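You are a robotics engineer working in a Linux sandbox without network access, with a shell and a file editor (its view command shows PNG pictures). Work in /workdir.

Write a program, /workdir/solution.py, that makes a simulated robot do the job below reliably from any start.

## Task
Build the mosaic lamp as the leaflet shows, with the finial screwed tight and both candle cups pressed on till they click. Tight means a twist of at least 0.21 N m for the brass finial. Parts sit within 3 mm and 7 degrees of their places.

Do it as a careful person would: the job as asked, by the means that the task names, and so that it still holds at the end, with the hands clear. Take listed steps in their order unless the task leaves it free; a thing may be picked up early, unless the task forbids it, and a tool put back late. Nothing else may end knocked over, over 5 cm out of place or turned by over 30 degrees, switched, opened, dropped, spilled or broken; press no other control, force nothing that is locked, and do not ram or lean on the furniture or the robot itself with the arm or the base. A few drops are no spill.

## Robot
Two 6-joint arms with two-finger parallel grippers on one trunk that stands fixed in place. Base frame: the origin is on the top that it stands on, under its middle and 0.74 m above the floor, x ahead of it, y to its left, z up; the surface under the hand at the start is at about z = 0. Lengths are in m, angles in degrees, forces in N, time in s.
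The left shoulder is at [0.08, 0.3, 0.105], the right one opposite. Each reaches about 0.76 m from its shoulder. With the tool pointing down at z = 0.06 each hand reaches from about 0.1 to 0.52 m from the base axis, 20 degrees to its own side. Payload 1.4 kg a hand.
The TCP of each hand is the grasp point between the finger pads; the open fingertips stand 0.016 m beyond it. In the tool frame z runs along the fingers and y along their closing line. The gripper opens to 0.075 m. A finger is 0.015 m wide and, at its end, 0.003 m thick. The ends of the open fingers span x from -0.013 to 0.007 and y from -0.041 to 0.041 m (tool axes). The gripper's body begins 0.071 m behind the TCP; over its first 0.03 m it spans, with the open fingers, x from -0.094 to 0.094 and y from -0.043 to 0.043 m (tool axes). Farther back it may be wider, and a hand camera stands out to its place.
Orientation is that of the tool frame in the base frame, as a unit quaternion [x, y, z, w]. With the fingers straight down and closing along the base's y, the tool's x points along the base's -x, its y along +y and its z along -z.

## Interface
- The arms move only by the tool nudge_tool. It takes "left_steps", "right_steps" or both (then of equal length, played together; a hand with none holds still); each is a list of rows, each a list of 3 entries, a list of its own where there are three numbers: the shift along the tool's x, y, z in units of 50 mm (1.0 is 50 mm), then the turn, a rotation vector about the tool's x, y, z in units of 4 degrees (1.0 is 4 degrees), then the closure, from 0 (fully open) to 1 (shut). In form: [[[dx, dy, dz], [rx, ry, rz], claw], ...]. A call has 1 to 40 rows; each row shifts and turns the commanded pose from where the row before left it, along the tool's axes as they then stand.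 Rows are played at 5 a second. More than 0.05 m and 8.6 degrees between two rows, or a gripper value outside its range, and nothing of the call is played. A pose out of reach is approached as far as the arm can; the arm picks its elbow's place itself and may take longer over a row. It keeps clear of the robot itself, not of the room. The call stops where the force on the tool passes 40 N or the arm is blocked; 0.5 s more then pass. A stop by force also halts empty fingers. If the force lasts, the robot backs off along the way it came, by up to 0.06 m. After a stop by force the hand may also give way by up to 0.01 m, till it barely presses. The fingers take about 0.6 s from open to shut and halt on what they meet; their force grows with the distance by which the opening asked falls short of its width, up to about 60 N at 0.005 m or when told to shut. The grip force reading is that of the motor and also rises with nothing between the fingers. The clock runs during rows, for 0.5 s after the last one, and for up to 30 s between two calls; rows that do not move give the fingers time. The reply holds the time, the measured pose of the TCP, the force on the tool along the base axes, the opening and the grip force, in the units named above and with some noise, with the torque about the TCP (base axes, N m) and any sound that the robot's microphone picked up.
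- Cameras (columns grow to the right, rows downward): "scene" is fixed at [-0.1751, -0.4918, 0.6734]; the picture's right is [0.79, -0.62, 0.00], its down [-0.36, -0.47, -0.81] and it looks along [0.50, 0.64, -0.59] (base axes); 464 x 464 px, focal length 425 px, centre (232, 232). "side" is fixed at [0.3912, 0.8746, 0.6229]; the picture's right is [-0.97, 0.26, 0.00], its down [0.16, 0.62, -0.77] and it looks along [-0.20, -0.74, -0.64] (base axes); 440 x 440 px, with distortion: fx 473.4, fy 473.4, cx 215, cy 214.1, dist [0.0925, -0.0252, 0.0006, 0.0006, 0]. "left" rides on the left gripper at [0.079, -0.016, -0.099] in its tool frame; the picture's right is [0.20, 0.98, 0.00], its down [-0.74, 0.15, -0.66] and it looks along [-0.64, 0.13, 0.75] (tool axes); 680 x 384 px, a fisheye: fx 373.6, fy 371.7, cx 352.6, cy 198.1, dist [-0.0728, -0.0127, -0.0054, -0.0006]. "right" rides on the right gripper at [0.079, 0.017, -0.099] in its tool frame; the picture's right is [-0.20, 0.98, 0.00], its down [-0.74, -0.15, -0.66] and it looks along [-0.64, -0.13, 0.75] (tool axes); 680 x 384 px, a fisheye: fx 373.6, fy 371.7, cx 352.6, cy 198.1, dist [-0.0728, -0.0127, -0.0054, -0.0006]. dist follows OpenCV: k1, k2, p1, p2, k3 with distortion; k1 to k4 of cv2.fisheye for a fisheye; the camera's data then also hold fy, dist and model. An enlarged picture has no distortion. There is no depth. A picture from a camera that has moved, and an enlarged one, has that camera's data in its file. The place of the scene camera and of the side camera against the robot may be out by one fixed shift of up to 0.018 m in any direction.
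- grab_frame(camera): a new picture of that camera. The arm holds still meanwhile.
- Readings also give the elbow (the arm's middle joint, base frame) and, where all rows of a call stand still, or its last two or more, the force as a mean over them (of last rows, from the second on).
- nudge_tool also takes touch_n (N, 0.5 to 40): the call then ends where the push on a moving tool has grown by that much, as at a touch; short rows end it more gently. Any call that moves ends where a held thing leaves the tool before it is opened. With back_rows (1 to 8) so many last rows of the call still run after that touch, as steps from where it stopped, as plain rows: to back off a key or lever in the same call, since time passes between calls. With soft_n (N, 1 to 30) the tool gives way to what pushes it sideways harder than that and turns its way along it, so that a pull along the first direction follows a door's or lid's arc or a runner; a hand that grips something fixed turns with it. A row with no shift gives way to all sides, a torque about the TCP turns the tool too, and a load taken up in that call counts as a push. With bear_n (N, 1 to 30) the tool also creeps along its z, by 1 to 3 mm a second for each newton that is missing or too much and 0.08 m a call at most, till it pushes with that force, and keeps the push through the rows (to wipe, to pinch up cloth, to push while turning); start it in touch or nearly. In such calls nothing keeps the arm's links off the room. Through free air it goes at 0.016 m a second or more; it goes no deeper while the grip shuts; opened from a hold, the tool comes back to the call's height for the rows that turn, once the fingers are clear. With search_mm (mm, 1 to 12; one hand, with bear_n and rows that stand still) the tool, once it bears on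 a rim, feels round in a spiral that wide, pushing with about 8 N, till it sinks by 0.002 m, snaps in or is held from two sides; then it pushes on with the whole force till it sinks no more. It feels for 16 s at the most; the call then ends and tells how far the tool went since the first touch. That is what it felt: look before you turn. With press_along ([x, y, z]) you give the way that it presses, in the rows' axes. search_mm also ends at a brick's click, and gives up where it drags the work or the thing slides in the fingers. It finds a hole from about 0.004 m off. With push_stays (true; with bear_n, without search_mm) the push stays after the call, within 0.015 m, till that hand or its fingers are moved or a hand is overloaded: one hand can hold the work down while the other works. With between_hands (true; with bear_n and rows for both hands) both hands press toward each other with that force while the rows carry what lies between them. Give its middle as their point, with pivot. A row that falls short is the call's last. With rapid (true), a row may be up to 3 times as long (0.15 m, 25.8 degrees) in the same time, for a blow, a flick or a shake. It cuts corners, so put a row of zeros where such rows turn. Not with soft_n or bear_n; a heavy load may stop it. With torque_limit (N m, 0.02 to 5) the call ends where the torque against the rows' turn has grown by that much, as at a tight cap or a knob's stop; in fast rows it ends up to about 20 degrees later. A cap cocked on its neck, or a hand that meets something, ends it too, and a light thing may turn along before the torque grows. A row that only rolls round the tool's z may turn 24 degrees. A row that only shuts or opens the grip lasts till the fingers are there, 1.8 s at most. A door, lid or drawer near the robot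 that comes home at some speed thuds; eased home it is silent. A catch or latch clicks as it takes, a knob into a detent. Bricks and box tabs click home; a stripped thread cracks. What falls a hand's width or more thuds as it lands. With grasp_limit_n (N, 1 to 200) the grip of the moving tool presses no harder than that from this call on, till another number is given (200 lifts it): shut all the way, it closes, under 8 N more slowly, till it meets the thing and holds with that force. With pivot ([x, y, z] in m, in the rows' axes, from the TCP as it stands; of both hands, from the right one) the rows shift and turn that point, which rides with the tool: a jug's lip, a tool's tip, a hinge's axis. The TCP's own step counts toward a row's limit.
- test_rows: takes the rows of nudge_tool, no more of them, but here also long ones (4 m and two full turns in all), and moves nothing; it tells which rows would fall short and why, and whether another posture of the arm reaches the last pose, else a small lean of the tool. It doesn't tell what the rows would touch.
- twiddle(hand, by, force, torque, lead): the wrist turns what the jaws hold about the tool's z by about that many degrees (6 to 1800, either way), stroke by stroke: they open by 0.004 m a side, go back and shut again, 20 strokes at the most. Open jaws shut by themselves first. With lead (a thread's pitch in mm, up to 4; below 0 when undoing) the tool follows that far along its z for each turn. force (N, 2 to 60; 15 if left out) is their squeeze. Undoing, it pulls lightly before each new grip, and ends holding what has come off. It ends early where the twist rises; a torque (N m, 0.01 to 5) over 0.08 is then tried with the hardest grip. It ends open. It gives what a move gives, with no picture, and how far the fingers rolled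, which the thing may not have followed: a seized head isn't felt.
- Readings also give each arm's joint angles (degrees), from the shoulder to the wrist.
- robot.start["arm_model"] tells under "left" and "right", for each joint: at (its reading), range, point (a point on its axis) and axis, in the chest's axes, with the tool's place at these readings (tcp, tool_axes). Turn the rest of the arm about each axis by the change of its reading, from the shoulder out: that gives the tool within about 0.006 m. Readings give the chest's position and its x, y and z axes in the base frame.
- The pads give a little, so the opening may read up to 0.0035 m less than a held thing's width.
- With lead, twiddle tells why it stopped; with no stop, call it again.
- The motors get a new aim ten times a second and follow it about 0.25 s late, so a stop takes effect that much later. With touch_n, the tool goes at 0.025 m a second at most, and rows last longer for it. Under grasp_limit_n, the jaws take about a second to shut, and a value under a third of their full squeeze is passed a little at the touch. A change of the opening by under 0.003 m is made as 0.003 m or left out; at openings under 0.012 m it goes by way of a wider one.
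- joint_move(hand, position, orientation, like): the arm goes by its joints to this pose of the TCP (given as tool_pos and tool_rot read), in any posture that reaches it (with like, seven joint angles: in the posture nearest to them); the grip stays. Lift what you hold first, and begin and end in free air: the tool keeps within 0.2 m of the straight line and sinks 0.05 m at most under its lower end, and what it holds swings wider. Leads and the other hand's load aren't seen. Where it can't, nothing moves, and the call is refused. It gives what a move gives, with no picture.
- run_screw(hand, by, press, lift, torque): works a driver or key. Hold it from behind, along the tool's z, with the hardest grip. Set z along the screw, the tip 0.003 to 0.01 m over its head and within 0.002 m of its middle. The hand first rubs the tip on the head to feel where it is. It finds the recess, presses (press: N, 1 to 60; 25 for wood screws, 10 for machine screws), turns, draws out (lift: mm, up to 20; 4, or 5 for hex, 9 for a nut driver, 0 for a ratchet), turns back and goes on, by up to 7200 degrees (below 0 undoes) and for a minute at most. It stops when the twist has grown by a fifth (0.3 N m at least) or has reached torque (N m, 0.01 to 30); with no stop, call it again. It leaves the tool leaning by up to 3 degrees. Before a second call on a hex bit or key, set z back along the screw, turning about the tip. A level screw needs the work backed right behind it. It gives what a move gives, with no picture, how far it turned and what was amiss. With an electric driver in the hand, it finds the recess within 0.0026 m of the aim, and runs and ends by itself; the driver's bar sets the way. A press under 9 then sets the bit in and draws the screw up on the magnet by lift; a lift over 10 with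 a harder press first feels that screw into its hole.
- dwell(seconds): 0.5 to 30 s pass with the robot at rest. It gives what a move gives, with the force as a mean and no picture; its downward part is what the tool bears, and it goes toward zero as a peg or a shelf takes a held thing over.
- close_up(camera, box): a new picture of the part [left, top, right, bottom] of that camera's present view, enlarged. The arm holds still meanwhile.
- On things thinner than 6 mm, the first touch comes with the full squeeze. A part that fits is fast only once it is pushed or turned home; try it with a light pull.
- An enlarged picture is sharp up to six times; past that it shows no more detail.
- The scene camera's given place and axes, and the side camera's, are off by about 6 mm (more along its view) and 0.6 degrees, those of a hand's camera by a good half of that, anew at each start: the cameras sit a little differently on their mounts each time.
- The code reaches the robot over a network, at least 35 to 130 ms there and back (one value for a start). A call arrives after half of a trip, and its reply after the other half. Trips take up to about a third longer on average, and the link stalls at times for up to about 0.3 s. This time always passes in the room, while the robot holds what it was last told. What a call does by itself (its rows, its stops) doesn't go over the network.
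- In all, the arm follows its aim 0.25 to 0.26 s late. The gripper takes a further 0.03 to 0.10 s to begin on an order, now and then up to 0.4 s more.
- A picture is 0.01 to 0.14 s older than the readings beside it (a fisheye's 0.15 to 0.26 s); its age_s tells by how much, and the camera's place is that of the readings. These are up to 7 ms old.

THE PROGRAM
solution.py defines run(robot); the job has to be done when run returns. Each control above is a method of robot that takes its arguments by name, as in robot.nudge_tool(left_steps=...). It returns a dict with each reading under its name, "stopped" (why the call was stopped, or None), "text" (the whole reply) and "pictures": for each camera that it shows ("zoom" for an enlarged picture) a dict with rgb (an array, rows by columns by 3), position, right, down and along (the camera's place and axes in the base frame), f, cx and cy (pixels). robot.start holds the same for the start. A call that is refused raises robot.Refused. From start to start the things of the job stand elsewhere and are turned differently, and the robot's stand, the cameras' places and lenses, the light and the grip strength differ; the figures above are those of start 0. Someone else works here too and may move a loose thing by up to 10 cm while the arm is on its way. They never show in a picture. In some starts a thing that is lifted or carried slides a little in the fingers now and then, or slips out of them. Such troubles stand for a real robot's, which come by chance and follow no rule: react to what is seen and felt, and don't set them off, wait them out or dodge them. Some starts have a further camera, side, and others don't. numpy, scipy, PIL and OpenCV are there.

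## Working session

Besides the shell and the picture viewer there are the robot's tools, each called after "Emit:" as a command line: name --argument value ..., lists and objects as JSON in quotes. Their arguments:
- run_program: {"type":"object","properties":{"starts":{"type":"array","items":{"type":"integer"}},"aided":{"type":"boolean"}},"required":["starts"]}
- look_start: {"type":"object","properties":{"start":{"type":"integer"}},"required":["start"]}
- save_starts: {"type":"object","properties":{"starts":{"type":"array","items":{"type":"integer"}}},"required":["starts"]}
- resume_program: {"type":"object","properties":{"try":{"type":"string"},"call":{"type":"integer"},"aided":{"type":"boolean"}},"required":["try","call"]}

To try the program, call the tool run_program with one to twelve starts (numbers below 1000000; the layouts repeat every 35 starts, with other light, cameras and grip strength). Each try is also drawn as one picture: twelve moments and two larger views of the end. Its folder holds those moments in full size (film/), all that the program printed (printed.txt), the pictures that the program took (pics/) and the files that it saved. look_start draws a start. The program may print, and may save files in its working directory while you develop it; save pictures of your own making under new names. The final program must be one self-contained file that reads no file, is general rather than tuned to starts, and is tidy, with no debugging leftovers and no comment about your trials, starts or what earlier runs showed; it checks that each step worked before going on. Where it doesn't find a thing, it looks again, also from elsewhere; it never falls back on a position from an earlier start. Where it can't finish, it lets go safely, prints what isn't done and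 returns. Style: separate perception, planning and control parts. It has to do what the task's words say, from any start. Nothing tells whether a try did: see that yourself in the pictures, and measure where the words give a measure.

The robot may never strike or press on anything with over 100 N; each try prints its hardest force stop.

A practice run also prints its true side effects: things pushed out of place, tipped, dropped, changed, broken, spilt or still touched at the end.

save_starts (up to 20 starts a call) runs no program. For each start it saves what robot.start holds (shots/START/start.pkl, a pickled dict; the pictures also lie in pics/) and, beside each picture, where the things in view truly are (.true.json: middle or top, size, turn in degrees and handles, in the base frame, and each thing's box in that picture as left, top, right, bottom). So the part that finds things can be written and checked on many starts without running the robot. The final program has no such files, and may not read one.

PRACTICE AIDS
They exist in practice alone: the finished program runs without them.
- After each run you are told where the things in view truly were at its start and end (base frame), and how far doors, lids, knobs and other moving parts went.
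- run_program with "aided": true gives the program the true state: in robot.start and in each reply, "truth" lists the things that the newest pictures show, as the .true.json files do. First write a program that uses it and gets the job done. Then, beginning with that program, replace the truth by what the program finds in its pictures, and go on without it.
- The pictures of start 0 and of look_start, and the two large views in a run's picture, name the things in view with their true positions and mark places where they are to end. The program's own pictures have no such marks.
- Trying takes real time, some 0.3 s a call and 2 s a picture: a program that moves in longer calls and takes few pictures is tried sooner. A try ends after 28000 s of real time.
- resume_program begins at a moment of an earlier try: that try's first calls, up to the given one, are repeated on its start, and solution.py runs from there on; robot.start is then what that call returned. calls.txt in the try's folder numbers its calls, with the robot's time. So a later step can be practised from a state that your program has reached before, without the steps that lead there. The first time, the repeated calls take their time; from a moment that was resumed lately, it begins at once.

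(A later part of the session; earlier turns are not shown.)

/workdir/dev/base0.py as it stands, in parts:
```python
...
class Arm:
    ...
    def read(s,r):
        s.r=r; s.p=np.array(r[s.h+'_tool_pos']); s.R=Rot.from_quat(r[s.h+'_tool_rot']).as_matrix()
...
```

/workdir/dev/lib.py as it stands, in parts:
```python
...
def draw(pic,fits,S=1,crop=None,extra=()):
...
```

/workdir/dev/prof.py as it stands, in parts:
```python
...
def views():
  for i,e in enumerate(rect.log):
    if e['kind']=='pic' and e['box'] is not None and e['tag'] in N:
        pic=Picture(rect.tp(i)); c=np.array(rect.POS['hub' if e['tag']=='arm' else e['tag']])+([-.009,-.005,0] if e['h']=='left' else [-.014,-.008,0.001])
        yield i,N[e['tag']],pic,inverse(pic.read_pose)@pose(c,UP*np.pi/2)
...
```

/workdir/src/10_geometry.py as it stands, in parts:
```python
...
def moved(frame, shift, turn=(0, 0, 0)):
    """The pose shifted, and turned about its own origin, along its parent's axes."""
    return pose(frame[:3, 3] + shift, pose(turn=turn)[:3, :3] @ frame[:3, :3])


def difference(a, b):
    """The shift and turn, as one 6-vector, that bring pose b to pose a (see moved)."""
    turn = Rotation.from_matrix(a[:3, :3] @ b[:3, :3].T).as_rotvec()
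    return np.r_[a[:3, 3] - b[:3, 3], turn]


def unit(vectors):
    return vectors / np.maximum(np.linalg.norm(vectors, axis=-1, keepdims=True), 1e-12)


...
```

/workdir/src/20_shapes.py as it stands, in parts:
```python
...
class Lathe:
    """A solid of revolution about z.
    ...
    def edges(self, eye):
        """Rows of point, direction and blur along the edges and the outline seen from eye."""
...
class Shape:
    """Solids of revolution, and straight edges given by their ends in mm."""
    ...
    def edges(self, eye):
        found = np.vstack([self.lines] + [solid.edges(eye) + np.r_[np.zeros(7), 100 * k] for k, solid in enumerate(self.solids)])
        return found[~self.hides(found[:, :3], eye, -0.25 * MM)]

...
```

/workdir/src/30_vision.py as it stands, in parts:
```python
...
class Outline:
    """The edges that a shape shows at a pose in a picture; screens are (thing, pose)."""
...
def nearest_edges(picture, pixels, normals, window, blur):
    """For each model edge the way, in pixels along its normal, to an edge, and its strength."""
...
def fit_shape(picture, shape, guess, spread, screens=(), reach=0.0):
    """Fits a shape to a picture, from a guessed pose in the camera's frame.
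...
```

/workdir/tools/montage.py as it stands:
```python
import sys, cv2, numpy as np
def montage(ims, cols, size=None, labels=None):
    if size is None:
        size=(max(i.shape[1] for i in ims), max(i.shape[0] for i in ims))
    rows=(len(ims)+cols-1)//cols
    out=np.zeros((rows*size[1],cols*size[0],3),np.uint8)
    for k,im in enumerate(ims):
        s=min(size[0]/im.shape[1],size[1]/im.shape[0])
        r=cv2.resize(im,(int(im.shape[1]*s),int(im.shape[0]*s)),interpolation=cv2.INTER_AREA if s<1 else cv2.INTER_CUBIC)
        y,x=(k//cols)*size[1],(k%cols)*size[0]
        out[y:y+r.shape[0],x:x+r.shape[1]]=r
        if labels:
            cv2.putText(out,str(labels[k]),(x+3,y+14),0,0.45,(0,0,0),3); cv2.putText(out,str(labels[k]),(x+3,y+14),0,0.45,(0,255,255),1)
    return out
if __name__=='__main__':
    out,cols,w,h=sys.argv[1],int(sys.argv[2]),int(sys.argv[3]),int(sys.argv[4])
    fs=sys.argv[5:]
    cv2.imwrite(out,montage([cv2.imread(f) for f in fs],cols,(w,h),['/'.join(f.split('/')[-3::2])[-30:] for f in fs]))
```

```bash
cd /workdir && cat src/30_vision.py dev/lib.py dev/prof.py dev/rect.py dev/base0.py
```

```text
# ======================================================================================
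# Perception: fitting shapes to pictures
# ======================================================================================

class Picture:
    """One picture of a hand camera, plain (fisheye) or enlarged, with its lens."""

    def __init__(self, data):
        self.rgb = np.asarray(data["rgb"], np.uint8)
        self.focal = np.array([data["f"], data.get("fy", data["f"])], float)
        self.centre = np.array([data["cx"], data["cy"]], float) - 0.5
        self.size = np.array(self.rgb.shape[1::-1])
        self.angles = np.linspace(0, 1.3, 400)
        if data.get("model") == "fisheye":
            self.radii = self.angles * np.polyval([*data["dist"][::-1], 1], self.angles ** 2)
        else:
            self.radii = np.tan(self.angles)
        self.read_pose = pose(data["position"], Rotation.from_matrix(
            np.c_[data["right"], data["down"], data["along"]]).as_matrix())
        self.gradients = {}

    def project(self, points):
        """Pixels of points given in the camera's frame."""
        across = np.maximum(np.hypot(points[..., 0], points[..., 1]), 1e-12)
        radius = np.interp(np.arctan2(across, points[..., 2]), self.angles, self.radii)
        return self.centre + self.focal * points[..., :2] * (radius / across)[..., None]

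    def rays(self, pixels):
        flat = (pixels - self.centre) / self.focal
        angle = np.interp(np.linalg.norm(flat, axis=-1), self.radii, self.angles)[..., None]
        return np.concatenate([unit(flat) * np.sin(angle), np.cos(angle)], -1)

    def shows(self, points, border=4):
        pixels = self.project(points)
        inside = (pixels > border) & (pixels < self.size - 1 - border)
        return inside.all(-1) & (unit(points)[..., 2] > 0.6)

    def edge_strength(self, pixels, normals, blur):
        """How much more the colour changes across than along each given edge, per pixel."""
        if blur not in self.gradients:
            smooth = cv2.GaussianBlur(np.sqrt(self.rgb + np.float32(20)), (0, 0), blur)
            dx, dy = (cv2.Scharr(smooth, -1, *order, scale=blur / 32) for order in ((1, 0), (0, 1)))
            self.gradients[blur] = np.dstack([(dx * dx - dy * dy).sum(2), (2 * dx * dy).sum(2)])
        tensor = cv2.remap(self.gradients[blur], pixels.astype(np.float32), None, cv2.INTER_CUBIC)
        x, y = normals[:, :1], normals[:, 1:]
        return np.sqrt(np.maximum(tensor[..., 0] * (x * x - y * y) + tensor[..., 1] * 2 * x * y, 0))


@dataclass
class Fit:
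    """A shape's pose in a camera's frame, as one picture shows it."""
    pose: np.ndarray
    root: np.ndarray      # root @ difference(other pose, pose) + rest is the misfit in sigmas
    rest: np.ndarray
    score: float          # the share of the edges in view that were found
    seen: float           # the share of the edges that nothing else hides


class Outline:
    """The edges that a shape shows at a pose in a picture; screens are (thing, pose)."""

    def __init__(self, picture, shape, at, screens, most=360):
        edges = shape.edges(inverse(at)[:3, 3])
        points = apply(at, edges[:, :3])
        free = picture.shows(points)
        for screen, where in screens:
            back = inverse(where)
            free[free] = ~screen.hides(apply(back, points[free]), back[:3, 3], 0.8 * MM)
        self.picture, self.seen = picture, free.mean()
        edges = edges[free]
        self.edges = edges[np.linspace(0, len(edges) - 1, min(len(edges), most)).astype(int)]

    def at(self, frame):
        """Pixels, normals, their change with the pose, and pixels per metre of the edges."""
        points = apply(frame, self.edges[:, :3])
        pixels = self.picture.project(points)
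        slopes = (self.picture.project(points[:, None] + 1e-5 * np.eye(3)) - pixels[:, None]) / 1e-5
        along = np.einsum("ni,nij->nj", self.edges[:, 3:6] @ frame[:3, :3].T, slopes)
        normals = unit(along[:, ::-1] * [1, -1])
        by_shift = np.einsum("nij,nj->ni", slopes, normals)
        change = np.c_[by_shift, np.cross(points - frame[:3, 3], by_shift)]
        return pixels, normals, change, np.linalg.norm(by_shift, axis=1)


def slide_to_edges(outline, at, reach):
    """The pose slid across the line of sight, by up to reach, to where edges match best."""
    picture = outline.picture
    pixels, normals, _, scale = outline.at(at)
    pick = slice(None, None, max(1, len(pixels) // 120))
    span = reach * np.median(scale)
    blur = 1.0 if span < 24 else 2.0 if span < 60 else 3.0
    steps = np.arange(-np.ceil(span / blur), np.ceil(span / blur) + 1) * blur
    shifts = np.array([s for s in product(steps, steps) if np.hypot(*s) <= span + blur])
    strength = picture.edge_strength(pixels[pick, None] + shifts, normals[pick], blur)
    match = (strength / (strength + 0.6)).mean(0)
    best = shifts[np.argmax(match * (1 - 0.15 * (shifts ** 2).sum(1) / (span + blur) ** 2))]
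    middle = apply(at, outline.edges[:, :3].mean(0))
    return moved(at, picture.rays(picture.project(middle) + best) * length(middle) - middle)


def nearest_edges(picture, pixels, normals, window, blur):
    """For each model edge the way, in pixels along its normal, to an edge, and its strength."""
    steps = np.linspace(-1.5, 1.5, 25) * window[:, None]
    strength = picture.edge_strength(pixels[:, None] + steps[..., None] * normals[:, None],
                                     normals, blur)
    left, middle, right = strength[:, :-2], strength[:, 1:-1], strength[:, 2:]
    appeal = np.sqrt(middle) * np.exp(-0.5 * (steps[:, 1:-1] / window[:, None]) ** 2)
    appeal *= (middle >= left) & (middle > right)
    best = np.arange(len(pixels)), appeal.argmax(1)
    bend = np.maximum(2 * middle[best] - left[best] - right[best], 1e-6)
    way = steps[:, 1:-1][best] + np.clip((right[best] - left[best]) / bend, -1, 1) * window / 16
    return way, middle[best] * (appeal[best] > 0)


def fit_shape(picture, shape, guess, spread, screens=(), reach=0.0):
    """Fits a shape to a picture, from a guessed pose in the camera's frame.

    spread is the guess's covariance (6 x 6) and reach how far to look across the line of
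    sight first.  Gives None if too little of the shape is in view.
    """
    at, prior = guess, np.linalg.inv(spread)
    outline = Outline(picture, shape, at, screens)
    if reach and len(outline.edges) >= 20:
        at = slide_to_edges(outline, at, reach)
    for window, renew in ((1.0, reach > 0), (0.8, False), (0.5, True), (0.3, False), (0.2, True),
                          (0.15, False), (0.15, False)):
        if renew:
            outline = Outline(picture, shape, at, screens)
        if len(outline.edges) < 20:
            return None
        pixels, normals, change, scale = outline.at(at)
        blur = outline.edges[:, 6] * scale
        way, strength = nearest_edges(picture, pixels, normals,
                                      1 + window * (1 + MM * scale) + blur, 0.7 if window < 0.6 else 1.0)
        sigma = np.hypot(0.3 + 0.3 * window * (1 + MM * scale), blur)
        clear = strength ** 2 / (strength ** 2 + 0.2 ** 2)
        step, off = np.zeros(6), difference(at, guess)
        for _ in range(4):
            agree = 1 / (1 + ((way - change @ step) / (1.5 * sigma)) ** 2) ** 2
            rows = change * (0.1 * clear * agree / sigma ** 2)[:, None]
            knowledge = rows.T @ change
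            step = np.linalg.solve(knowledge + prior, rows.T @ way - prior @ off)
        at = moved(at, step[:3], step[3:])
    root = np.linalg.cholesky(knowledge + np.diag([1, 1, 1, 0.01, 0.01, 0.01])).T
    rest = np.linalg.solve(root.T, knowledge @ step - rows.T @ way)
    fit = Fit(at, root, rest, float((clear * np.sqrt(agree)).mean()), outline.seen)
    fit.dbg = (outline, pixels, normals, way, strength, agree * clear, change, step)  #DEV
    return fit


import sys,glob,pickle; sys.path[:0]=['/workdir/tools']
from montage import montage
for _f in sorted(glob.glob('/workdir/src/*.py')): exec(compile(open(_f).read(),_f,'exec'))
np.set_printoptions(precision=2,suppress=True,linewidth=200)
def draw(pic,fits,S=1,crop=None,extra=()):
    im=cv2.resize(pic.rgb[...,::-1],None,fx=S,fy=S,interpolation=cv2.INTER_CUBIC); allp=[]
    for f in fits:
        if f is None: continue
        o,px,n,way,st,w=f.dbg[:6]; p=(o.at(f.pose)[0]+.5)*S-.5; allp.append(p)
        for a,b in zip(p,w): cv2.circle(im,tuple((a*16).astype(int)),14,(0,255,0) if b>.35 else (255,0,255),-1,cv2.LINE_AA,4)
    for P in extra:
        for a in (pic.project(P)+.5)*S-.5: cv2.circle(im,tuple((a*16).astype(int)),14,(255,255,0),-1,cv2.LINE_AA,4)
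    if crop and allp:
        p=np.vstack(allp); lo=np.maximum(p.min(0)-crop,0).astype(int); hi=(p.max(0)+crop).astype(int); im=im[lo[1]:hi[1],lo[0]:hi[0]]
    return im
exec(open('dev/lib.py').read())
import rect
N=dict(bell='bell',collar='collar',hub='bracket',arm='bracket',blue='blue bead',red='red bead',finial='finial',cup='cup',candle='candle',shade='shade',foot='foot',rod='foot')
def views():
  for i,e in enumerate(rect.log):
    if e['kind']=='pic' and e['box'] is not None and e['tag'] in N:
        pic=Picture(rect.tp(i)); c=np.array(rect.POS['hub' if e['tag']=='arm' else e['tag']])+([-.009,-.005,0] if e['h']=='left' else [-.014,-.008,0.001])
        yield i,N[e['tag']],pic,inverse(pic.read_pose)@pose(c,UP*np.pi/2)
if __name__=='__main__':
  ims=[];L=[]
  for i,n,pic,g in views():
    f=fit_shape(pic,SHAPES[n],g,np.diag([.005]*3+[.005]*3)**2,reach=.008)
    f=fit_shape(pic,SHAPES[n],f.pose,np.diag([.005]*3+[.005]*3)**2)
    print(i,n,round(f.score,2),difference(pic.read_pose@f.pose,pic.read_pose@g)*[1e3,1e3,1e3,57,57,57])
    ims.append(draw(pic,[f],crop=20)[::-1,::-1]);L.append(i)
  cv2.imwrite('view/m1.png',montage(ims,5,(400,400),L))
import sys; sys.path[:0]=['dev','tools']
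from base0 import *
from montage import montage
exec(open('dev/e2.py').read().split('def run')[0])
log=pickle.load(open('runs/005_start9/log.pkl','rb'))
class A: pass
def tp(i):
    e=log[i]; a=A(); a.h=h=e['h']; a.p=np.array(e['r'][h+'_tool_pos']); a.R=Rot.from_quat(e['r'][h+'_tool_rot']).as_matrix(); return truepic(a,e['pic'])
POS=dict(bell=[.335,.27,.004],collar=[.335,.11,.004],hub=[.26,.195,.004],arm=[.26,.15,.004],blue=[.185,.19,.004],red=[.185,.275,.004],finial=[.185,.11,.004],cup=[.178,-.28,.004],candle=[.258,-.28,.004],shade=[.34,-.28,.004],foot=[.285,-.07,0],rod=[.285,-.07,0])
if __name__=='__main__':
  ims=[]
  for i,w,z0 in ((7,32,-16),(17,20,-14),(27,20,-12),(37,50,-40),(42,24,-7),(57,24,-6),(73,24,-8),(83,42,-6),(93,66,-45),(103,24,115)):
    pic=tp(i); c=np.array(POS[log[i]['tag']]); v=c-pic['position']; u=np.array([v[1],-v[0],0]); u/=np.linalg.norm(u)
    if i==37: u=np.array([0,-1.,0])
    N=500; s=2*w/N; gx,gz=np.meshgrid((np.arange(N)+.5)*s-w,z0+2*w-(np.arange(N)+.5)*s)
    uv=project(pic,c+gx.reshape(-1,1)*u/1000+gz.reshape(-1,1)*[0,0,.001]).reshape(N,N,2).astype(np.float32)
    im=cv2.remap(pic['rgb'][...,::-1],uv[...,0],uv[...,1],1); im=(255*(im/255.)**.7).astype(np.uint8); o=im.copy(); st=5 if w<45 else 10
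    for k in range(-200,200,st):
        x=int((k+w)/s); y=int((z0+2*w-k)/s); cv2.line(o,(x,0),(x,N),(255,255,255)); cv2.line(o,(0,y),(N,y),(255,255,255))
    im=cv2.addWeighted(im,.75,o,.25,0)
    for k in range(-200,200,st):
        x=int((k+w)/s); y=int((z0+2*w-k)/s); cv2.putText(im,str(k),(x-6,10),0,.35,(0,255,255)); cv2.putText(im,str(k),(0,y+3),0,.35,(0,255,255))
    ims.append(im)
  cv2.imwrite('view/m1.png',montage(ims,4))
import numpy as np, pickle, cv2
from scipy.spatial.transform import Rotation as Rot
DOWN=np.diag([-1.,1.,-1.])
def rx(a): c,s=np.cos(a),np.sin(a); return np.array([[1,0,0],[0,c,-s],[0,s,c]])
def ry(a): c,s=np.cos(a),np.sin(a); return np.array([[c,0,s],[0,1,0],[-s,0,c]])
def rz(a): c,s=np.cos(a),np.sin(a); return np.array([[c,-s,0],[s,c,0],[0,0,1]])
rad=np.radians
BASE={'left':np.array([.06,.3,.105]),'right':np.array([.06,-.3,.105])}
LIM=rad([[-148,148],[-88,118],[-88,85],[-178,-2],[-88,88],[-118,118]])
WT=np.array([.044,0,.1663])
def fk(h,a):
    R=rz(a[0]); p=BASE[h]+R@[.02,0,0]
    R=R@ry(a[1]); p=p+R@[0,0,.264]
    R=R@ry(a[2]); p=p+R@[.245,0,.06]
    R=R@ry(a[3]); p=p+R@[0,0,-.074]
    R=R@rx(a[4])@rz(a[5])@DOWN
    return p+R@WT,R
def ik(h,p,R):
    w=p-R@WT-BASE[h]
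    a1=np.arctan2(w[1],w[0])
    M=rz(-a1)@R@DOWN
    P=np.arctan2(M[0,2],M[2,2]); a5=-np.arcsin(np.clip(M[1,2],-1,1)); a6=np.arctan2(M[1,0],M[1,1])
    x=np.hypot(w[0],w[1])-.02+.074*np.sin(P); z=w[2]+.074*np.cos(P)
    L1,L2=.264,np.hypot(.245,.06); d=np.hypot(x,z)
    if d>L1+L2-.002: return None
    a2=np.arctan2(x,z)-np.arccos(np.clip((L1*L1+d*d-L2*L2)/(2*L1*d),-1,1))
    a23=np.arctan2(.06,.245)-np.arctan2(z-L1*np.cos(a2),x-L1*np.sin(a2))
    return np.array([a1,a2,a23-a2,P-a23,a5,a6])
def margin(h,p,R):
    a=ik(h,np.array(p),R)
    if a is None: return -90
    return np.degrees(min((a-LIM[:,0]).min(),(LIM[:,1]-a).min()))
def orient(yaw,tilt=0,side=0):
    "yaw: heading the camera looks to; tilt>0: fingers point along heading (camera low)"
    return rz(rad(yaw))@ry(-rad(tilt))@rx(rad(side))@DOWN
class Arm:
    def __init__(s,robot,h,log):
        s.robot,s.h,s.log=robot,h,log; s.read(robot.start); s.cp,s.cR=s.p.copy(),s.R.copy(); s.claw=0
    def read(s,r):
        s.r=r; s.p=np.array(r[s.h+'_tool_pos']); s.R=Rot.from_quat(r[s.h+'_tool_rot']).as_matrix()
    def rows(s,poses):
        rows=[]
        for p,R in poses:
            rows.append([(s.cR.T@(p-s.cp)/.05).tolist(),(Rot.from_matrix(s.cR.T@R).as_rotvec(degrees=True)/4).tolist(),s.claw]); s.cp,s.cR=p,R
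        return rows
    def play(s,poses,**k):
        for i in range(0,len(poses),40):
            r=s.robot.nudge_tool(**{s.h+'_steps':s.rows(poses[i:i+40])},**k); s.read(r)
            s.log.append(dict(kind='move',h=s.h,cp=s.cp,cR=s.cR,r={a:b for a,b in r.items() if a!='pictures'}))
            if r['stopped'] or 'out of reach' in r['text']:
                print('STOP',r['stopped'],[l for l in r['text'].split('\n') if 'reach' in l]); s.cp,s.cR=s.p.copy(),s.R.copy(); break
        return r
    def line(s,p,R=None,step=.03,**k):
        p=np.array(p,float); R=s.cR if R is None else R
        v=Rot.from_matrix(s.cR.T@R).as_rotvec()
        n=int(max(1,np.ceil(np.linalg.norm(p-s.cp)/step),np.ceil(np.linalg.norm(v)/rad(8))))
        return s.play([(s.cp+(p-s.cp)*t,s.cR@Rot.from_rotvec(v*t).as_matrix()) for t in np.arange(1,n+1)/n],**k)
    def joints(s,a):
        a0=ik(s.h,s.cp,s.cR); n=1
        while True:
            P=[fk(s.h,a0+(a-a0)*t) for t in np.arange(0,n+1)/n]
            if all(np.linalg.norm(b[0]-c[0])<.04 and Rot.from_matrix(b[1].T@c[1]).magnitude()<rad(8.3) for b,c in zip(P,P[1:])): break
            n+=1
        return s.play(P[1:]+P[-1:]*3)
    def snap(s,cam=None,box=None,tag=''):
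        cam=cam or s.h
        r=s.robot.grab_frame(camera=cam) if box is None else s.robot.close_up(camera=cam,box=[int(b) for b in box])
        p=r['pictures'][cam if box is None else 'zoom']
        s.log.append(dict(kind='pic',h=s.h,cam=cam,box=box,tag=tag,pic=p,truth=r.get('truth'),r={a:b for a,b in s.r.items() if a!='pictures'}))
        return p
def project(pic,X):
    X=np.atleast_2d(X)-pic['position']; x,y,z=X@pic['right'],X@pic['down'],X@pic['along']
    if pic.get('model')=='fisheye':
        r=np.hypot(x,y)+1e-12; t=np.arctan2(r,z); k=pic['dist']; d=t*(1+k[0]*t**2+k[1]*t**4+k[2]*t**6+k[3]*t**8)/r
    else:
        d=1/z
        if 'dist' in pic:
            k=pic['dist']; r2=(x*x+y*y)/z/z; d=d*(1+k[0]*r2+k[1]*r2*r2)
    return np.c_[pic['cx']+pic['f']*x*d,pic['cy']+pic.get('fy',pic['f'])*y*d]
```

View /workdir/start0/pics/000_scene.png

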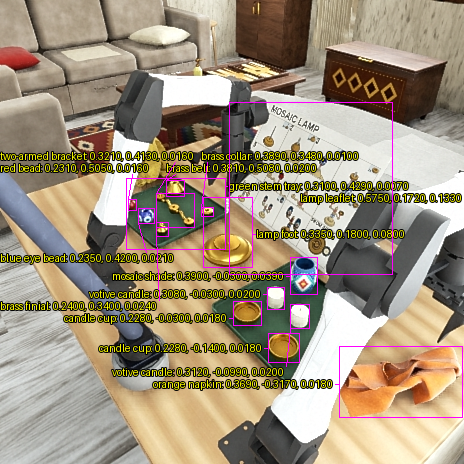

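View /workdir/start0/pics/000_left.png

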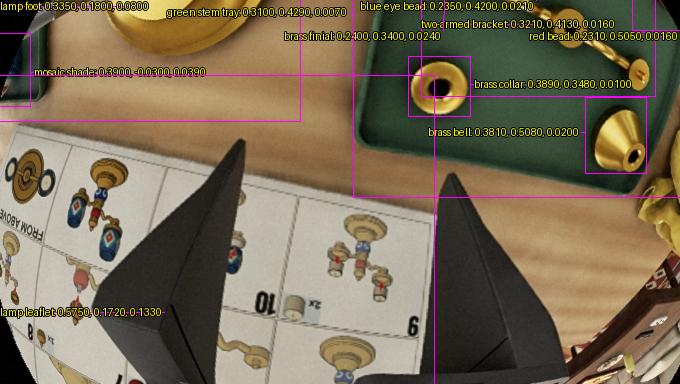

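View /workdir/view/m1.png

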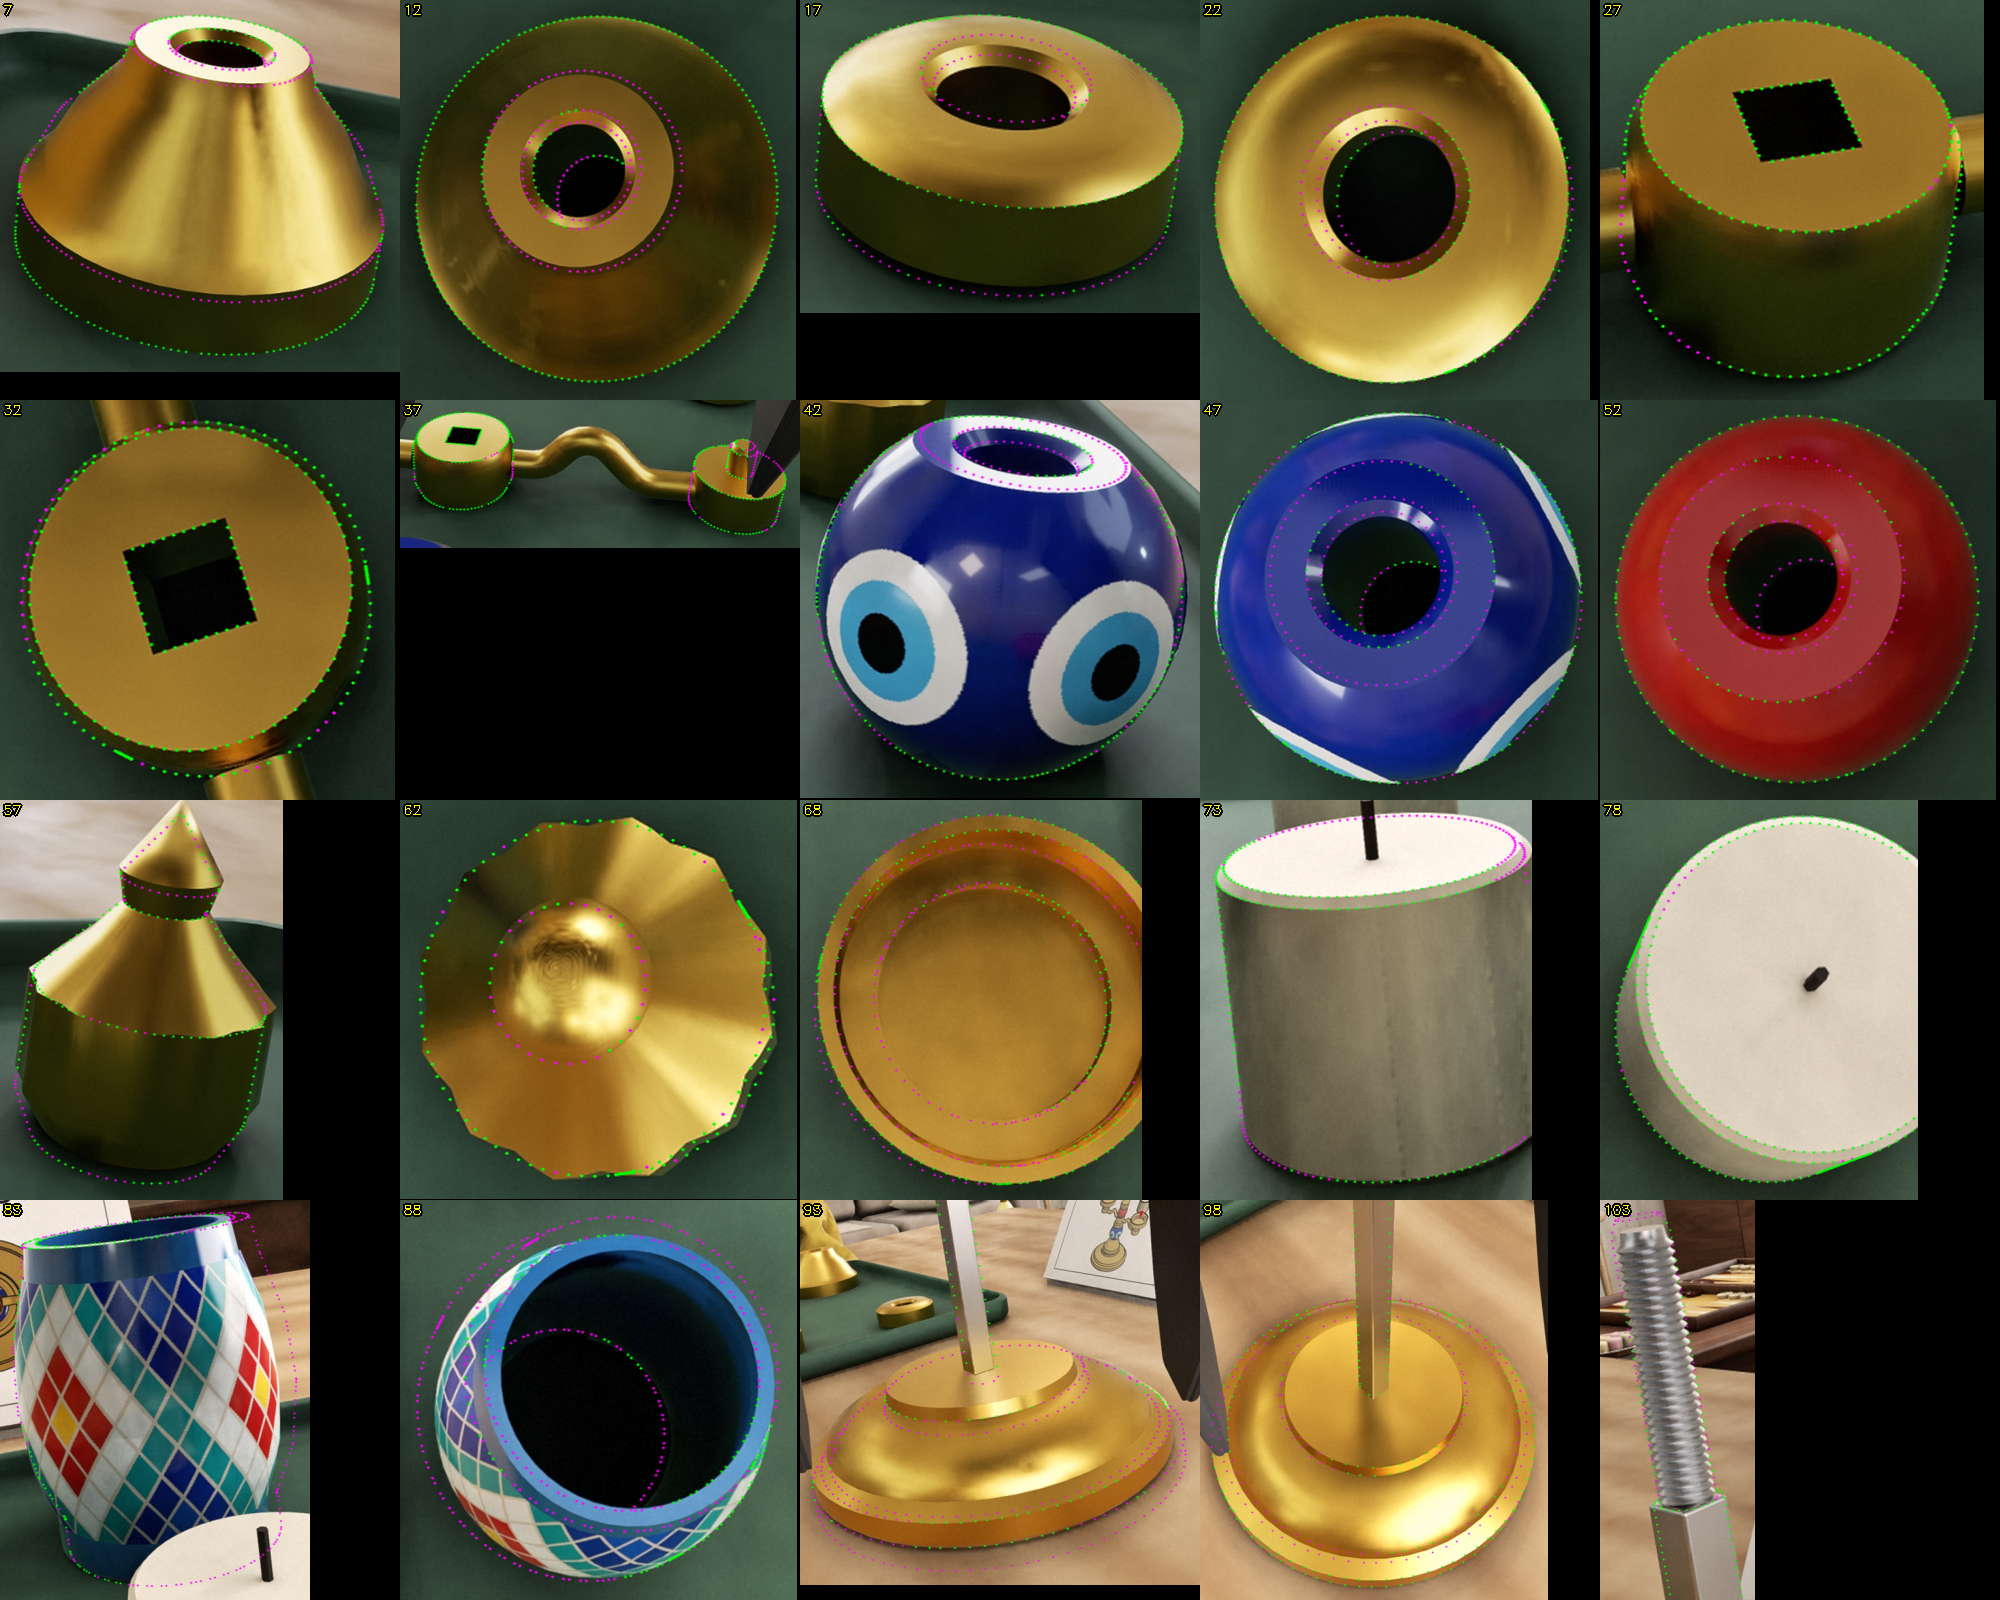

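```bash
cd /workdir && cat dev/e2.py dev/fitk.py; ls shots/9 shots/9/pics; cat shots/9/pics/*left*.true.json | head -c 2500
```

```text
OFF={'left':rad([-1.15,.11,.03,1.53,.43,2.15]),'right':rad([-1,.19,.04,3.67,.62,-2.36])}
MNT={'left':[-7.56,-.41,-.66,-.19,-.08,.76],'right':[1.6,1.87,-2.19,-.2,.21,-1.11]}
def truepic(A,pic):
    h=A.h; p,R=fk(h,ik(h,A.p,A.R)+OFF[h]); m=np.array(MNT[h]); Q=R@Rot.from_rotvec(rad(m[3:])).as_matrix()@A.R.T
    return dict(pic,position=p+R@(A.R.T@(pic['position']-A.p)+m[:3]/1000),**{k:Q@pic[k] for k in('right','down','along')})
def run(robot):
    log=[]; A={h:Arm(robot,h,log) for h in ('left','right')}
    park={'left':rad([25,-10,0,-10,0,0]),'right':rad([-25,-10,0,-10,0,0])}
    for h in A:
        A[h].joints(rad([0,0,-5,-10,0,0])); A[h].joints(park[h])
    def zoom(a,c,r,tag,cam=None,pic=None):
        uv=project(pic,np.array(c)+r*np.array([[0,0,0],pic['right'],pic['down']])); s=max(abs(uv[1:]-uv[0]).max(),30)
        H,W=pic['rgb'].shape[:2]
        a.snap(cam,np.clip(np.r_[uv[0]-s,uv[0]+s],0,[W,H,W,H]),tag)
    def view(h,tag,c,r,views):
        a=A[h]
        for yaw,tilt,d in views:
            R=orient(yaw,tilt); ray=np.array([-.52,.11 if h=='left' else -.11,.85]); p=np.array(c)-R@ray*d-R@[.079,-.016 if h=='left' else .016,-.099]
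            if margin(h,p,R)<1: print('skip',tag,yaw,tilt,margin(h,p,R)); continue
            q=ik(h,p,R)-OFF[h]*[1,1,1,0,1,0]; up=q.copy(); up[1]-=rad(12); up[2]-=rad(14)
            a.joints(up); a.joints(q); pic=truepic(a,a.snap(tag=tag)); zoom(a,c,r,tag,pic=pic); a.joints(up)
    view('left','bell',[.335,.27,.02],.04,[(0,35,.17),(-100,-25,.17)])
    view('left','collar',[.335,.11,.01],.026,[(-10,30,.18),(60,-25,.17)])
    view('left','hub',[.26,.195,.016],.03,[(-30,20,.19),(-120,-25,.17)])
    view('left','arm',[.26,.15,.016],.06,[(-10,25,.19)])
    view('left','blue',[.185,.19,.021],.03,[(-120,35,.17),(-130,-25,.18)])
    view('left','red',[.185,.275,.016],.024,[(-100,35,.17),(-100,-25,.18)])
    view('left','finial',[.185,.11,.024],.028,[(-130,40,.16),(30,-25,.18)])
    A['left'].joints(park['left'])
    view('right','cup',[.178,-.28,.018],.04,[(-85,40,.16),(-85,-25,.19)])
    view('right','candle',[.258,-.28,.02],.03,[(-80,38,.16),(-85,-25,.19)])
    view('right','shade',[.34,-.28,.039],.05,[(0,42,.18),(-85,-25,.21)])
    view('right','foot',[.285,-.07,.012],.075,[(70,35,.24),(60,0,.24)])
    view('right','rod',[.285,-.07,.14],.03,[(60,45,.17)])
    A['right'].joints(park['right'])
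    a=A['left']
    a.joints(rad([-30,-10,0,-10,0,0]))
    for yaw,claw in ((-35,0),(-35,1),(50,.5),(-120,0)):
        a.claw=claw; p=np.array([.27,.16,.15]); a.joints(ik('left',p,orient(yaw)))
        for cam in('scene','side'): zoom(a,p+[0,0,.07]+orient(yaw)@[-.0,0,0],.125,'grip',cam,robot.start['pictures'][cam])
    for claw in (0,.3,.6,1):
        a.claw=claw; a.line(a.cp); print(a.r['left_opening']); a.snap(tag='fing'); a.snap(box=[220,60,480,320],tag='fing')
    pickle.dump(log,open('log.pkl','wb'))
import sys; sys.path[:0]=['dev','tools']
from base0 import *
from scipy.optimize import least_squares
np.set_printoptions(precision=2,suppress=True,linewidth=200)
def chain(h,a):
    R=rz(a[0]); P=[BASE[h]]; A=[np.array([0,0,1.])]; p=BASE[h]+R@[.02,0,0]; P.append(p); A.append(R[:,1])
    R=R@ry(a[1]); p=p+R@[0,0,.264]; P.append(p); A.append(R[:,1])
    R=R@ry(a[2]); p=p+R@[.245,0,.06]; P.append(p); A.append(R[:,1])
    R=R@ry(a[3]); p=p+R@[0,0,-.074]; P.append(p); A.append(R[:,0])
    R=R@rx(a[4]); P.append(p); A.append(R[:,2]); R=R@rz(a[5])@DOWN
    return np.array(P),np.array(A),p+R@WT,R
def grav(h,a):
    P,A,p,R=chain(h,a)
    M=[(1,1.5,(P[1]+P[2])/2),(2,1.0,(P[2]+P[3])/2),(3,.47,P[3]*.3+P[4]*.7),(4,.4,P[4]+R[:,2]*.0),(5,.7,P[4]+R@[.005,0,.085])]
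    return np.array([sum(A[j]@np.cross(c-P[j],[0,0,-9.8*m]) for k,m,c in M if k>=j) for j in range(6)])
def load(run):
    D=pickle.load(open(f'runs/{run}/sfm.pkl','rb')); O=[]
    for i,e in enumerate(D['E']):
        if D['cnt'][i]<40 or not e['prev']: continue
        h=e['cam']; r=e['r']; p=np.array(r[h+'_tool_pos']); R=Rot.from_quat(r[h+'_tool_rot']).as_matrix(); a=ik(h,p,R)
        ac=ik(h,e['prev'][-1]['cp'],e['prev'][-1]['cR']); ap=ik(h,e['prev'][0]['cp'],e['prev'][0]['cR'])
        O.append(dict(h=h,a=a,dir=np.clip((ac-ap)/rad(2),-1,1),lag=ac-a,tau=grav(h,a),mp=R.T@(D['C0'][i]-p),mR=R.T@D['R0'][i],C=D['C'][i],R=D['Rc'][i]))
    return O
FE={'off':lambda o:np.ones(6),'tau':lambda o:o['tau'],'dir':lambda o:o['dir'],'gain':lambda o:o['a'],'sgn':lambda o:np.tanh(o['tau']/.05),'sq':lambda o:o['a']**2,'lag':lambda o:np.degrees(o['lag'])}
def fit(O,names,show=False):
    for o in O: o['F']=np.array([FE[n](o) for n in names])
    k=6*len(names)+6
    def res(x,raw=False):
        out=[]; G=Rot.from_rotvec(rad(x[3:6])).as_matrix()
        for o in O:
            y=x[7:7+k] if o['h']=='left' else x[7+k:]
            p,R=fk(o['h'],o['a']+rad((y[6:].reshape(-1,6)*o['F']).sum(0)))
            C=p+R@(o['mp']+y[:3]/1000); Rc=R@Rot.from_rotvec(rad(y[3:6])).as_matrix()@o['mR']
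            dC=(G@(o['C']-[.3,0,.3]))*(1+x[6]/100)+[.3,0,.3]+x[:3]/1000-C; dR=Rot.from_matrix(G@o['R']@Rc.T).as_rotvec()
            out.append(np.r_[dC*1000,np.degrees(dR)])
        out=np.array(out)
        if raw: return out
        return np.r_[(out/[.7,.7,.7,.15,.15,.15]).ravel(),x[7:]/3]
    s=least_squares(res,np.zeros(7+2*k),loss='soft_l1',max_nfev=15); r=res(s.x,True)
    print(names,'rms',np.sqrt((r**2).mean(0)),'mad',np.median(abs(r),0)*1.48,'G',s.x[:7])
    for j,h in enumerate('lr'):
        y=s.x[7+j*k:7+j*k+k].reshape(-1,6); print('  ',h,'mount',y[0],*[f'{n} {v}' for n,v in zip(names,y[1:])])
    return r
if __name__=='__main__':
  for run in sys.argv[1:]:
    O=load(run)
    for names in (['off'],['off','dir'],['off','tau'],['off','gain'],['off','dir','tau','sgn'],['off','dir','tau','gain','sq']): fit(O,names)
shots/9:
pics
start.pkl

shots/9/pics:
000_left.json
000_left.png
000_left.true.json
000_right.json
000_right.png
000_right.true.json
000_scene.json
000_scene.png
000_scene.true.json
000_side.json
000_side.png
000_side.true.json
{"time_s": 0.0, "things": [{"name": "brass bell", "centre": [0.335, 0.27, 0.02], "size": [0.056, 0.056, 0.032], "yaw": -90.0, "tilt": 0, "foot_top_z": [0.004, 0.036], "box": [278, -83, 392, 10]}, {"name": "blue eye bead", "centre": [0.185, 0.19, 0.021], "size": [0.041, 0.041, 0.034], "yaw": -90.0, "tilt": 0, "foot_top_z": [0.004, 0.038]}, {"name": "brass collar", "centre": [0.335, 0.11, 0.01], "size": [0.034, 0.034, 0.012], "yaw": -90.0, "tilt": 0, "foot_top_z": [0.004, 0.016], "box": [66, -75, 141, 4]}, {"name": "two-armed bracket", "centre": [0.26, 0.195, 0.016], "size": [0.186, 0.028, 0.024], "yaw": -90.0, "tilt": 0, "foot_top_z": [0.004, 0.028], "box": [69, -168, 407, -37]}, {"name": "red bead", "centre": [0.185, 0.275,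 0.016], "size": [0.031, 0.031, 0.024], "yaw": -90.0, "tilt": 0, "foot_top_z": [0.004, 0.028]}, {"name": "votive candle", "centre": [0.258, -0.28, 0.02], "size": [0.036, 0.036, 0.032], "yaw": -90.0, "tilt": 0, "foot_top_z": [0.004, 0.036]}, {"name": "mosaic shade", "centre": [0.34, -0.28, 0.039], "size": [0.058, 0.055, 0.07], "yaw": -90.0, "tilt": 0, "foot_top_z": [0.004, 0.074]}, {"name": "votive candle", "centre": [0.258, -0.39, 0.02], "size": [0.036, 0.036, 0.032], "yaw": -90.0, "tilt": 0, "foot_top_z": [0.004, 0.036]}, {"name": "mosaic shade", "centre": [0.34, -0.39, 0.039], "size": [0.058, 0.055, 0.07], "yaw": -90.0, "tilt": 0, "foot_top_z": [0.004, 0.074]}, {"name": "brass finial", "centre": [0.185, 0.11, 0.024], "size": [0.028, 0.028, 0.039], "yaw": 90.0, "tilt": 0, "foot_top_z": [0.004, 0.043]}, {"name": "candle cup", "centre": [0.178, -0.28, 0.018], "size": [0.058, 0.056, 0.027], "yaw": 90.0, "tilt": 0, "foot_top_z": [0.004, 0.031]}, {"name": "candle cup", "centre": [0.178, -0.39, 0.018], "size": [0.058, 0.056, 0.027], "yaw": 90.0, "tilt": 0, "foot_top_z": [0.004, 0.031]}, {"name": "yellow t-shirt", "centre": [0.335, 0.434, 0.035], "corners": [[0.231, 0.385, 0.01], [0.394, 0.355, 0.007], [0.42, 0.508, 0.006], [0.286, 0.516, 0.002]], "top_z": 0.117, "own_corners": [[0.356, 0.344, 0.014], [0.369, 0.429, 0.002], [0.407, 0.504, 0.001], [0.245, 0.395, 0.004]], "lies_open": 0.22, "neck": [0.294, 0.52, 0.004], "box": [412, -141, 708, 189]}, {"name": "green shade tray", "centre": [0.26, -0.335, 0.007], "size": [0.26, 0.25, 0.014], "yaw": -90.0, "tilt": 0, "foot_top_z": [0.0, 0.014]}, {"name": "green stem tray", "centre": [0.26, 0.195, 0.007], "size": [0.26, 0.25, 0.014], "yaw": -90.0, "tilt": 0, "foot_top_z": [0.0, 0.014], "box": [-9, -
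```

```bash
cd /workdir && cat > dev/prof2.py <<'EOF'
exec(open('dev/prof.py').read().split("if __name__")[0])
def refine(name,profs,views,free,its=8,period=0,lines=(),tiltsd=.006,verbose=True,win=(1.5,1.2,1,.7,.5,.4,.3,.25,.2,.2),blur=.15,psd=.6):
    """profs: list of (profile,x); free: list of list of (solid,corner,axis,sign)"""
    profs=[([list(c) for c in p],x) for p,x in profs]
    mk=lambda: Shape(*[Lathe(p,x,blur=blur) for p,x in profs],lines=lines,turn_period=period)
    sh=mk(); S=np.diag([.005]*3+[tiltsd]*2+[.05 if period else 1e-3])**2
    P=[fit_shape(v[0],sh,v[1],S,screens=v[2] if len(v)>2 else (),reach=.008).pose for v in views]
    for w in win:
        n=len(free); H=np.zeros((n+6*len(views),)*2); b=np.zeros(len(H)); H[:n,:n]=np.eye(n)/(psd*MM)**2
        for k,v in enumerate(views):
            pic,g=v[:2]
            o=Outline(pic,sh,P[k],v[2] if len(v)>2 else (),most=900); px,nr,ch,sc=o.at(P[k]); bl=o.edges[:,6]*sc
            way,st=nearest_edges(pic,px,nr,1+w*MM*sc+bl,2.0 if w*MM*sc.mean()>6 else 1.0)
            sg=np.hypot(.3+.4*w*MM*sc,bl); wt=st**2/(st**2+.04)/(1+(way/1.5/sg)**2)**2/sg**2*.3
            tag=o.edges[:,7]; sol=np.floor(tag/100).astype(int); t=tag-100*sol; i=np.floor(t).astype(int); s=t-i
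            Jp=np.zeros((len(px),n)); loc=ch[:,:3]@P[k][:3,:3]
            for j,grp in enumerate(free):
                for so,c,ax,sn in grp:
                    m=len(profs[so][0]); share=(sol==so)*((i==c)*(1-s)+((i+1)%m==c)*s)
                    rd=unit((o.edges[:,:3]-[profs[so][1]*MM,0,0])*[1,1,0])
                    Jp[:,j]+=sn*share*((loc*rd).sum(1) if ax==0 else loc[:,2])
            J=np.zeros((len(px),len(H))); J[:,:n]=Jp; J[:,n+6*k:n+6*k+6]=ch
            H+=J.T@(J*wt[:,None]); b+=J.T@(wt*way); sl=slice(n+6*k,n+6*k+6); Q=np.linalg.inv(S); H[sl,sl]+=Q; b[sl]-=Q@difference(P[k],g)
        x=np.linalg.solve(H,b)
        for j,grp in enumerate(free):
            for so,c,ax,sn in grp: profs[so][0][c][ax]+=sn*x[j]/MM
        P=[moved(p,*x[n+6*k:n+6*k+6].reshape(2,3)) for k,p in enumerate(P)]; sh=mk()
    for p,x in profs: print(name,[tuple(round(float(a),2) for a in c) for c in p])
    F=[fit_shape(v[0],sh,p,np.diag([.002]*3+[.002]*3)**2,screens=v[2] if len(v)>2 else ()) for v,p in zip(views,P)]
    if verbose:
      for v,f in zip(views,F): print('   score %.2f'%f.score,difference(v[0].read_pose@f.pose,v[0].read_pose@v[1])*[1e3,1e3,1e3,57,57,57])
    return [draw(v[0],[f],crop=20)[::-1,::-1] for v,f in zip(views,F)]
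def G(s):
    "r0 z1+z2 ..."
    out=[]
    for g in s.split():
        grp=[]
        for t in g.replace('-','+-').split('+'):
            sn=-1 if t[0]=='-' else 1; t=t.lstrip('-'); so=0
            if ':' in t: so,t=t.split(':')
            grp.append((int(so),int(t[1:]),'rz'.index(t[0]),sn))
        out.append(grp)
    return out
V={}
for i,n,pic,g in views(): V.setdefault(n,[]).append((pic,g))
EOF
cat > /tmp/a.py <<'EOF'
exec(open('dev/prof2.py').read())
ims=[]
ims+=refine('bell',[([(6.7, 0), (28, 0), (28, 9, 0.05), (24, 16.5), (15, 27), (13, 32, 0.05),(8, 32, 0.05), (6.5, 30.5, 0.05)],0)],V['bell'],G('z2 r3 z3 r4 z4 r5 r6 r7+r0 z7 r1'))
ims+=refine('collar',[([(6.5, 0), (17, 0), (17, 9, 0.05), (12, 12), (8, 12, 0.05),(6.5, 10.5, 0.05)],0)],V['collar'],G('z2 r3 z3 r4 r5+r0 z5 r1'))
ims+=refine('finial',[([(0, 0), (11, 0), (13.4, 4), (13.4, 18, 0.4), (4.6, 28, 0.1),(5.6, 31.5, 0.05), (0, 39)],0)],V['finial'],G('r1 z2 z3 r4 z4 r5 z5'))
cv2.imwrite('view/m1.png',montage(ims,3,(600,600)))
EOF
python3 /tmp/a.py
```

```text
Traceback (most recent call last):
  File "/tmp/a.py", line 1, in <module>
    exec(open('dev/prof2.py').read())
    ~~~~^^^^^^^^^^^^^^^^^^^^^^^^^^^^^
  File "<string>", line 1, in <module>
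  File "<string>", line 2, in <module>
ModuleNotFoundError: No module named 'rect'
```

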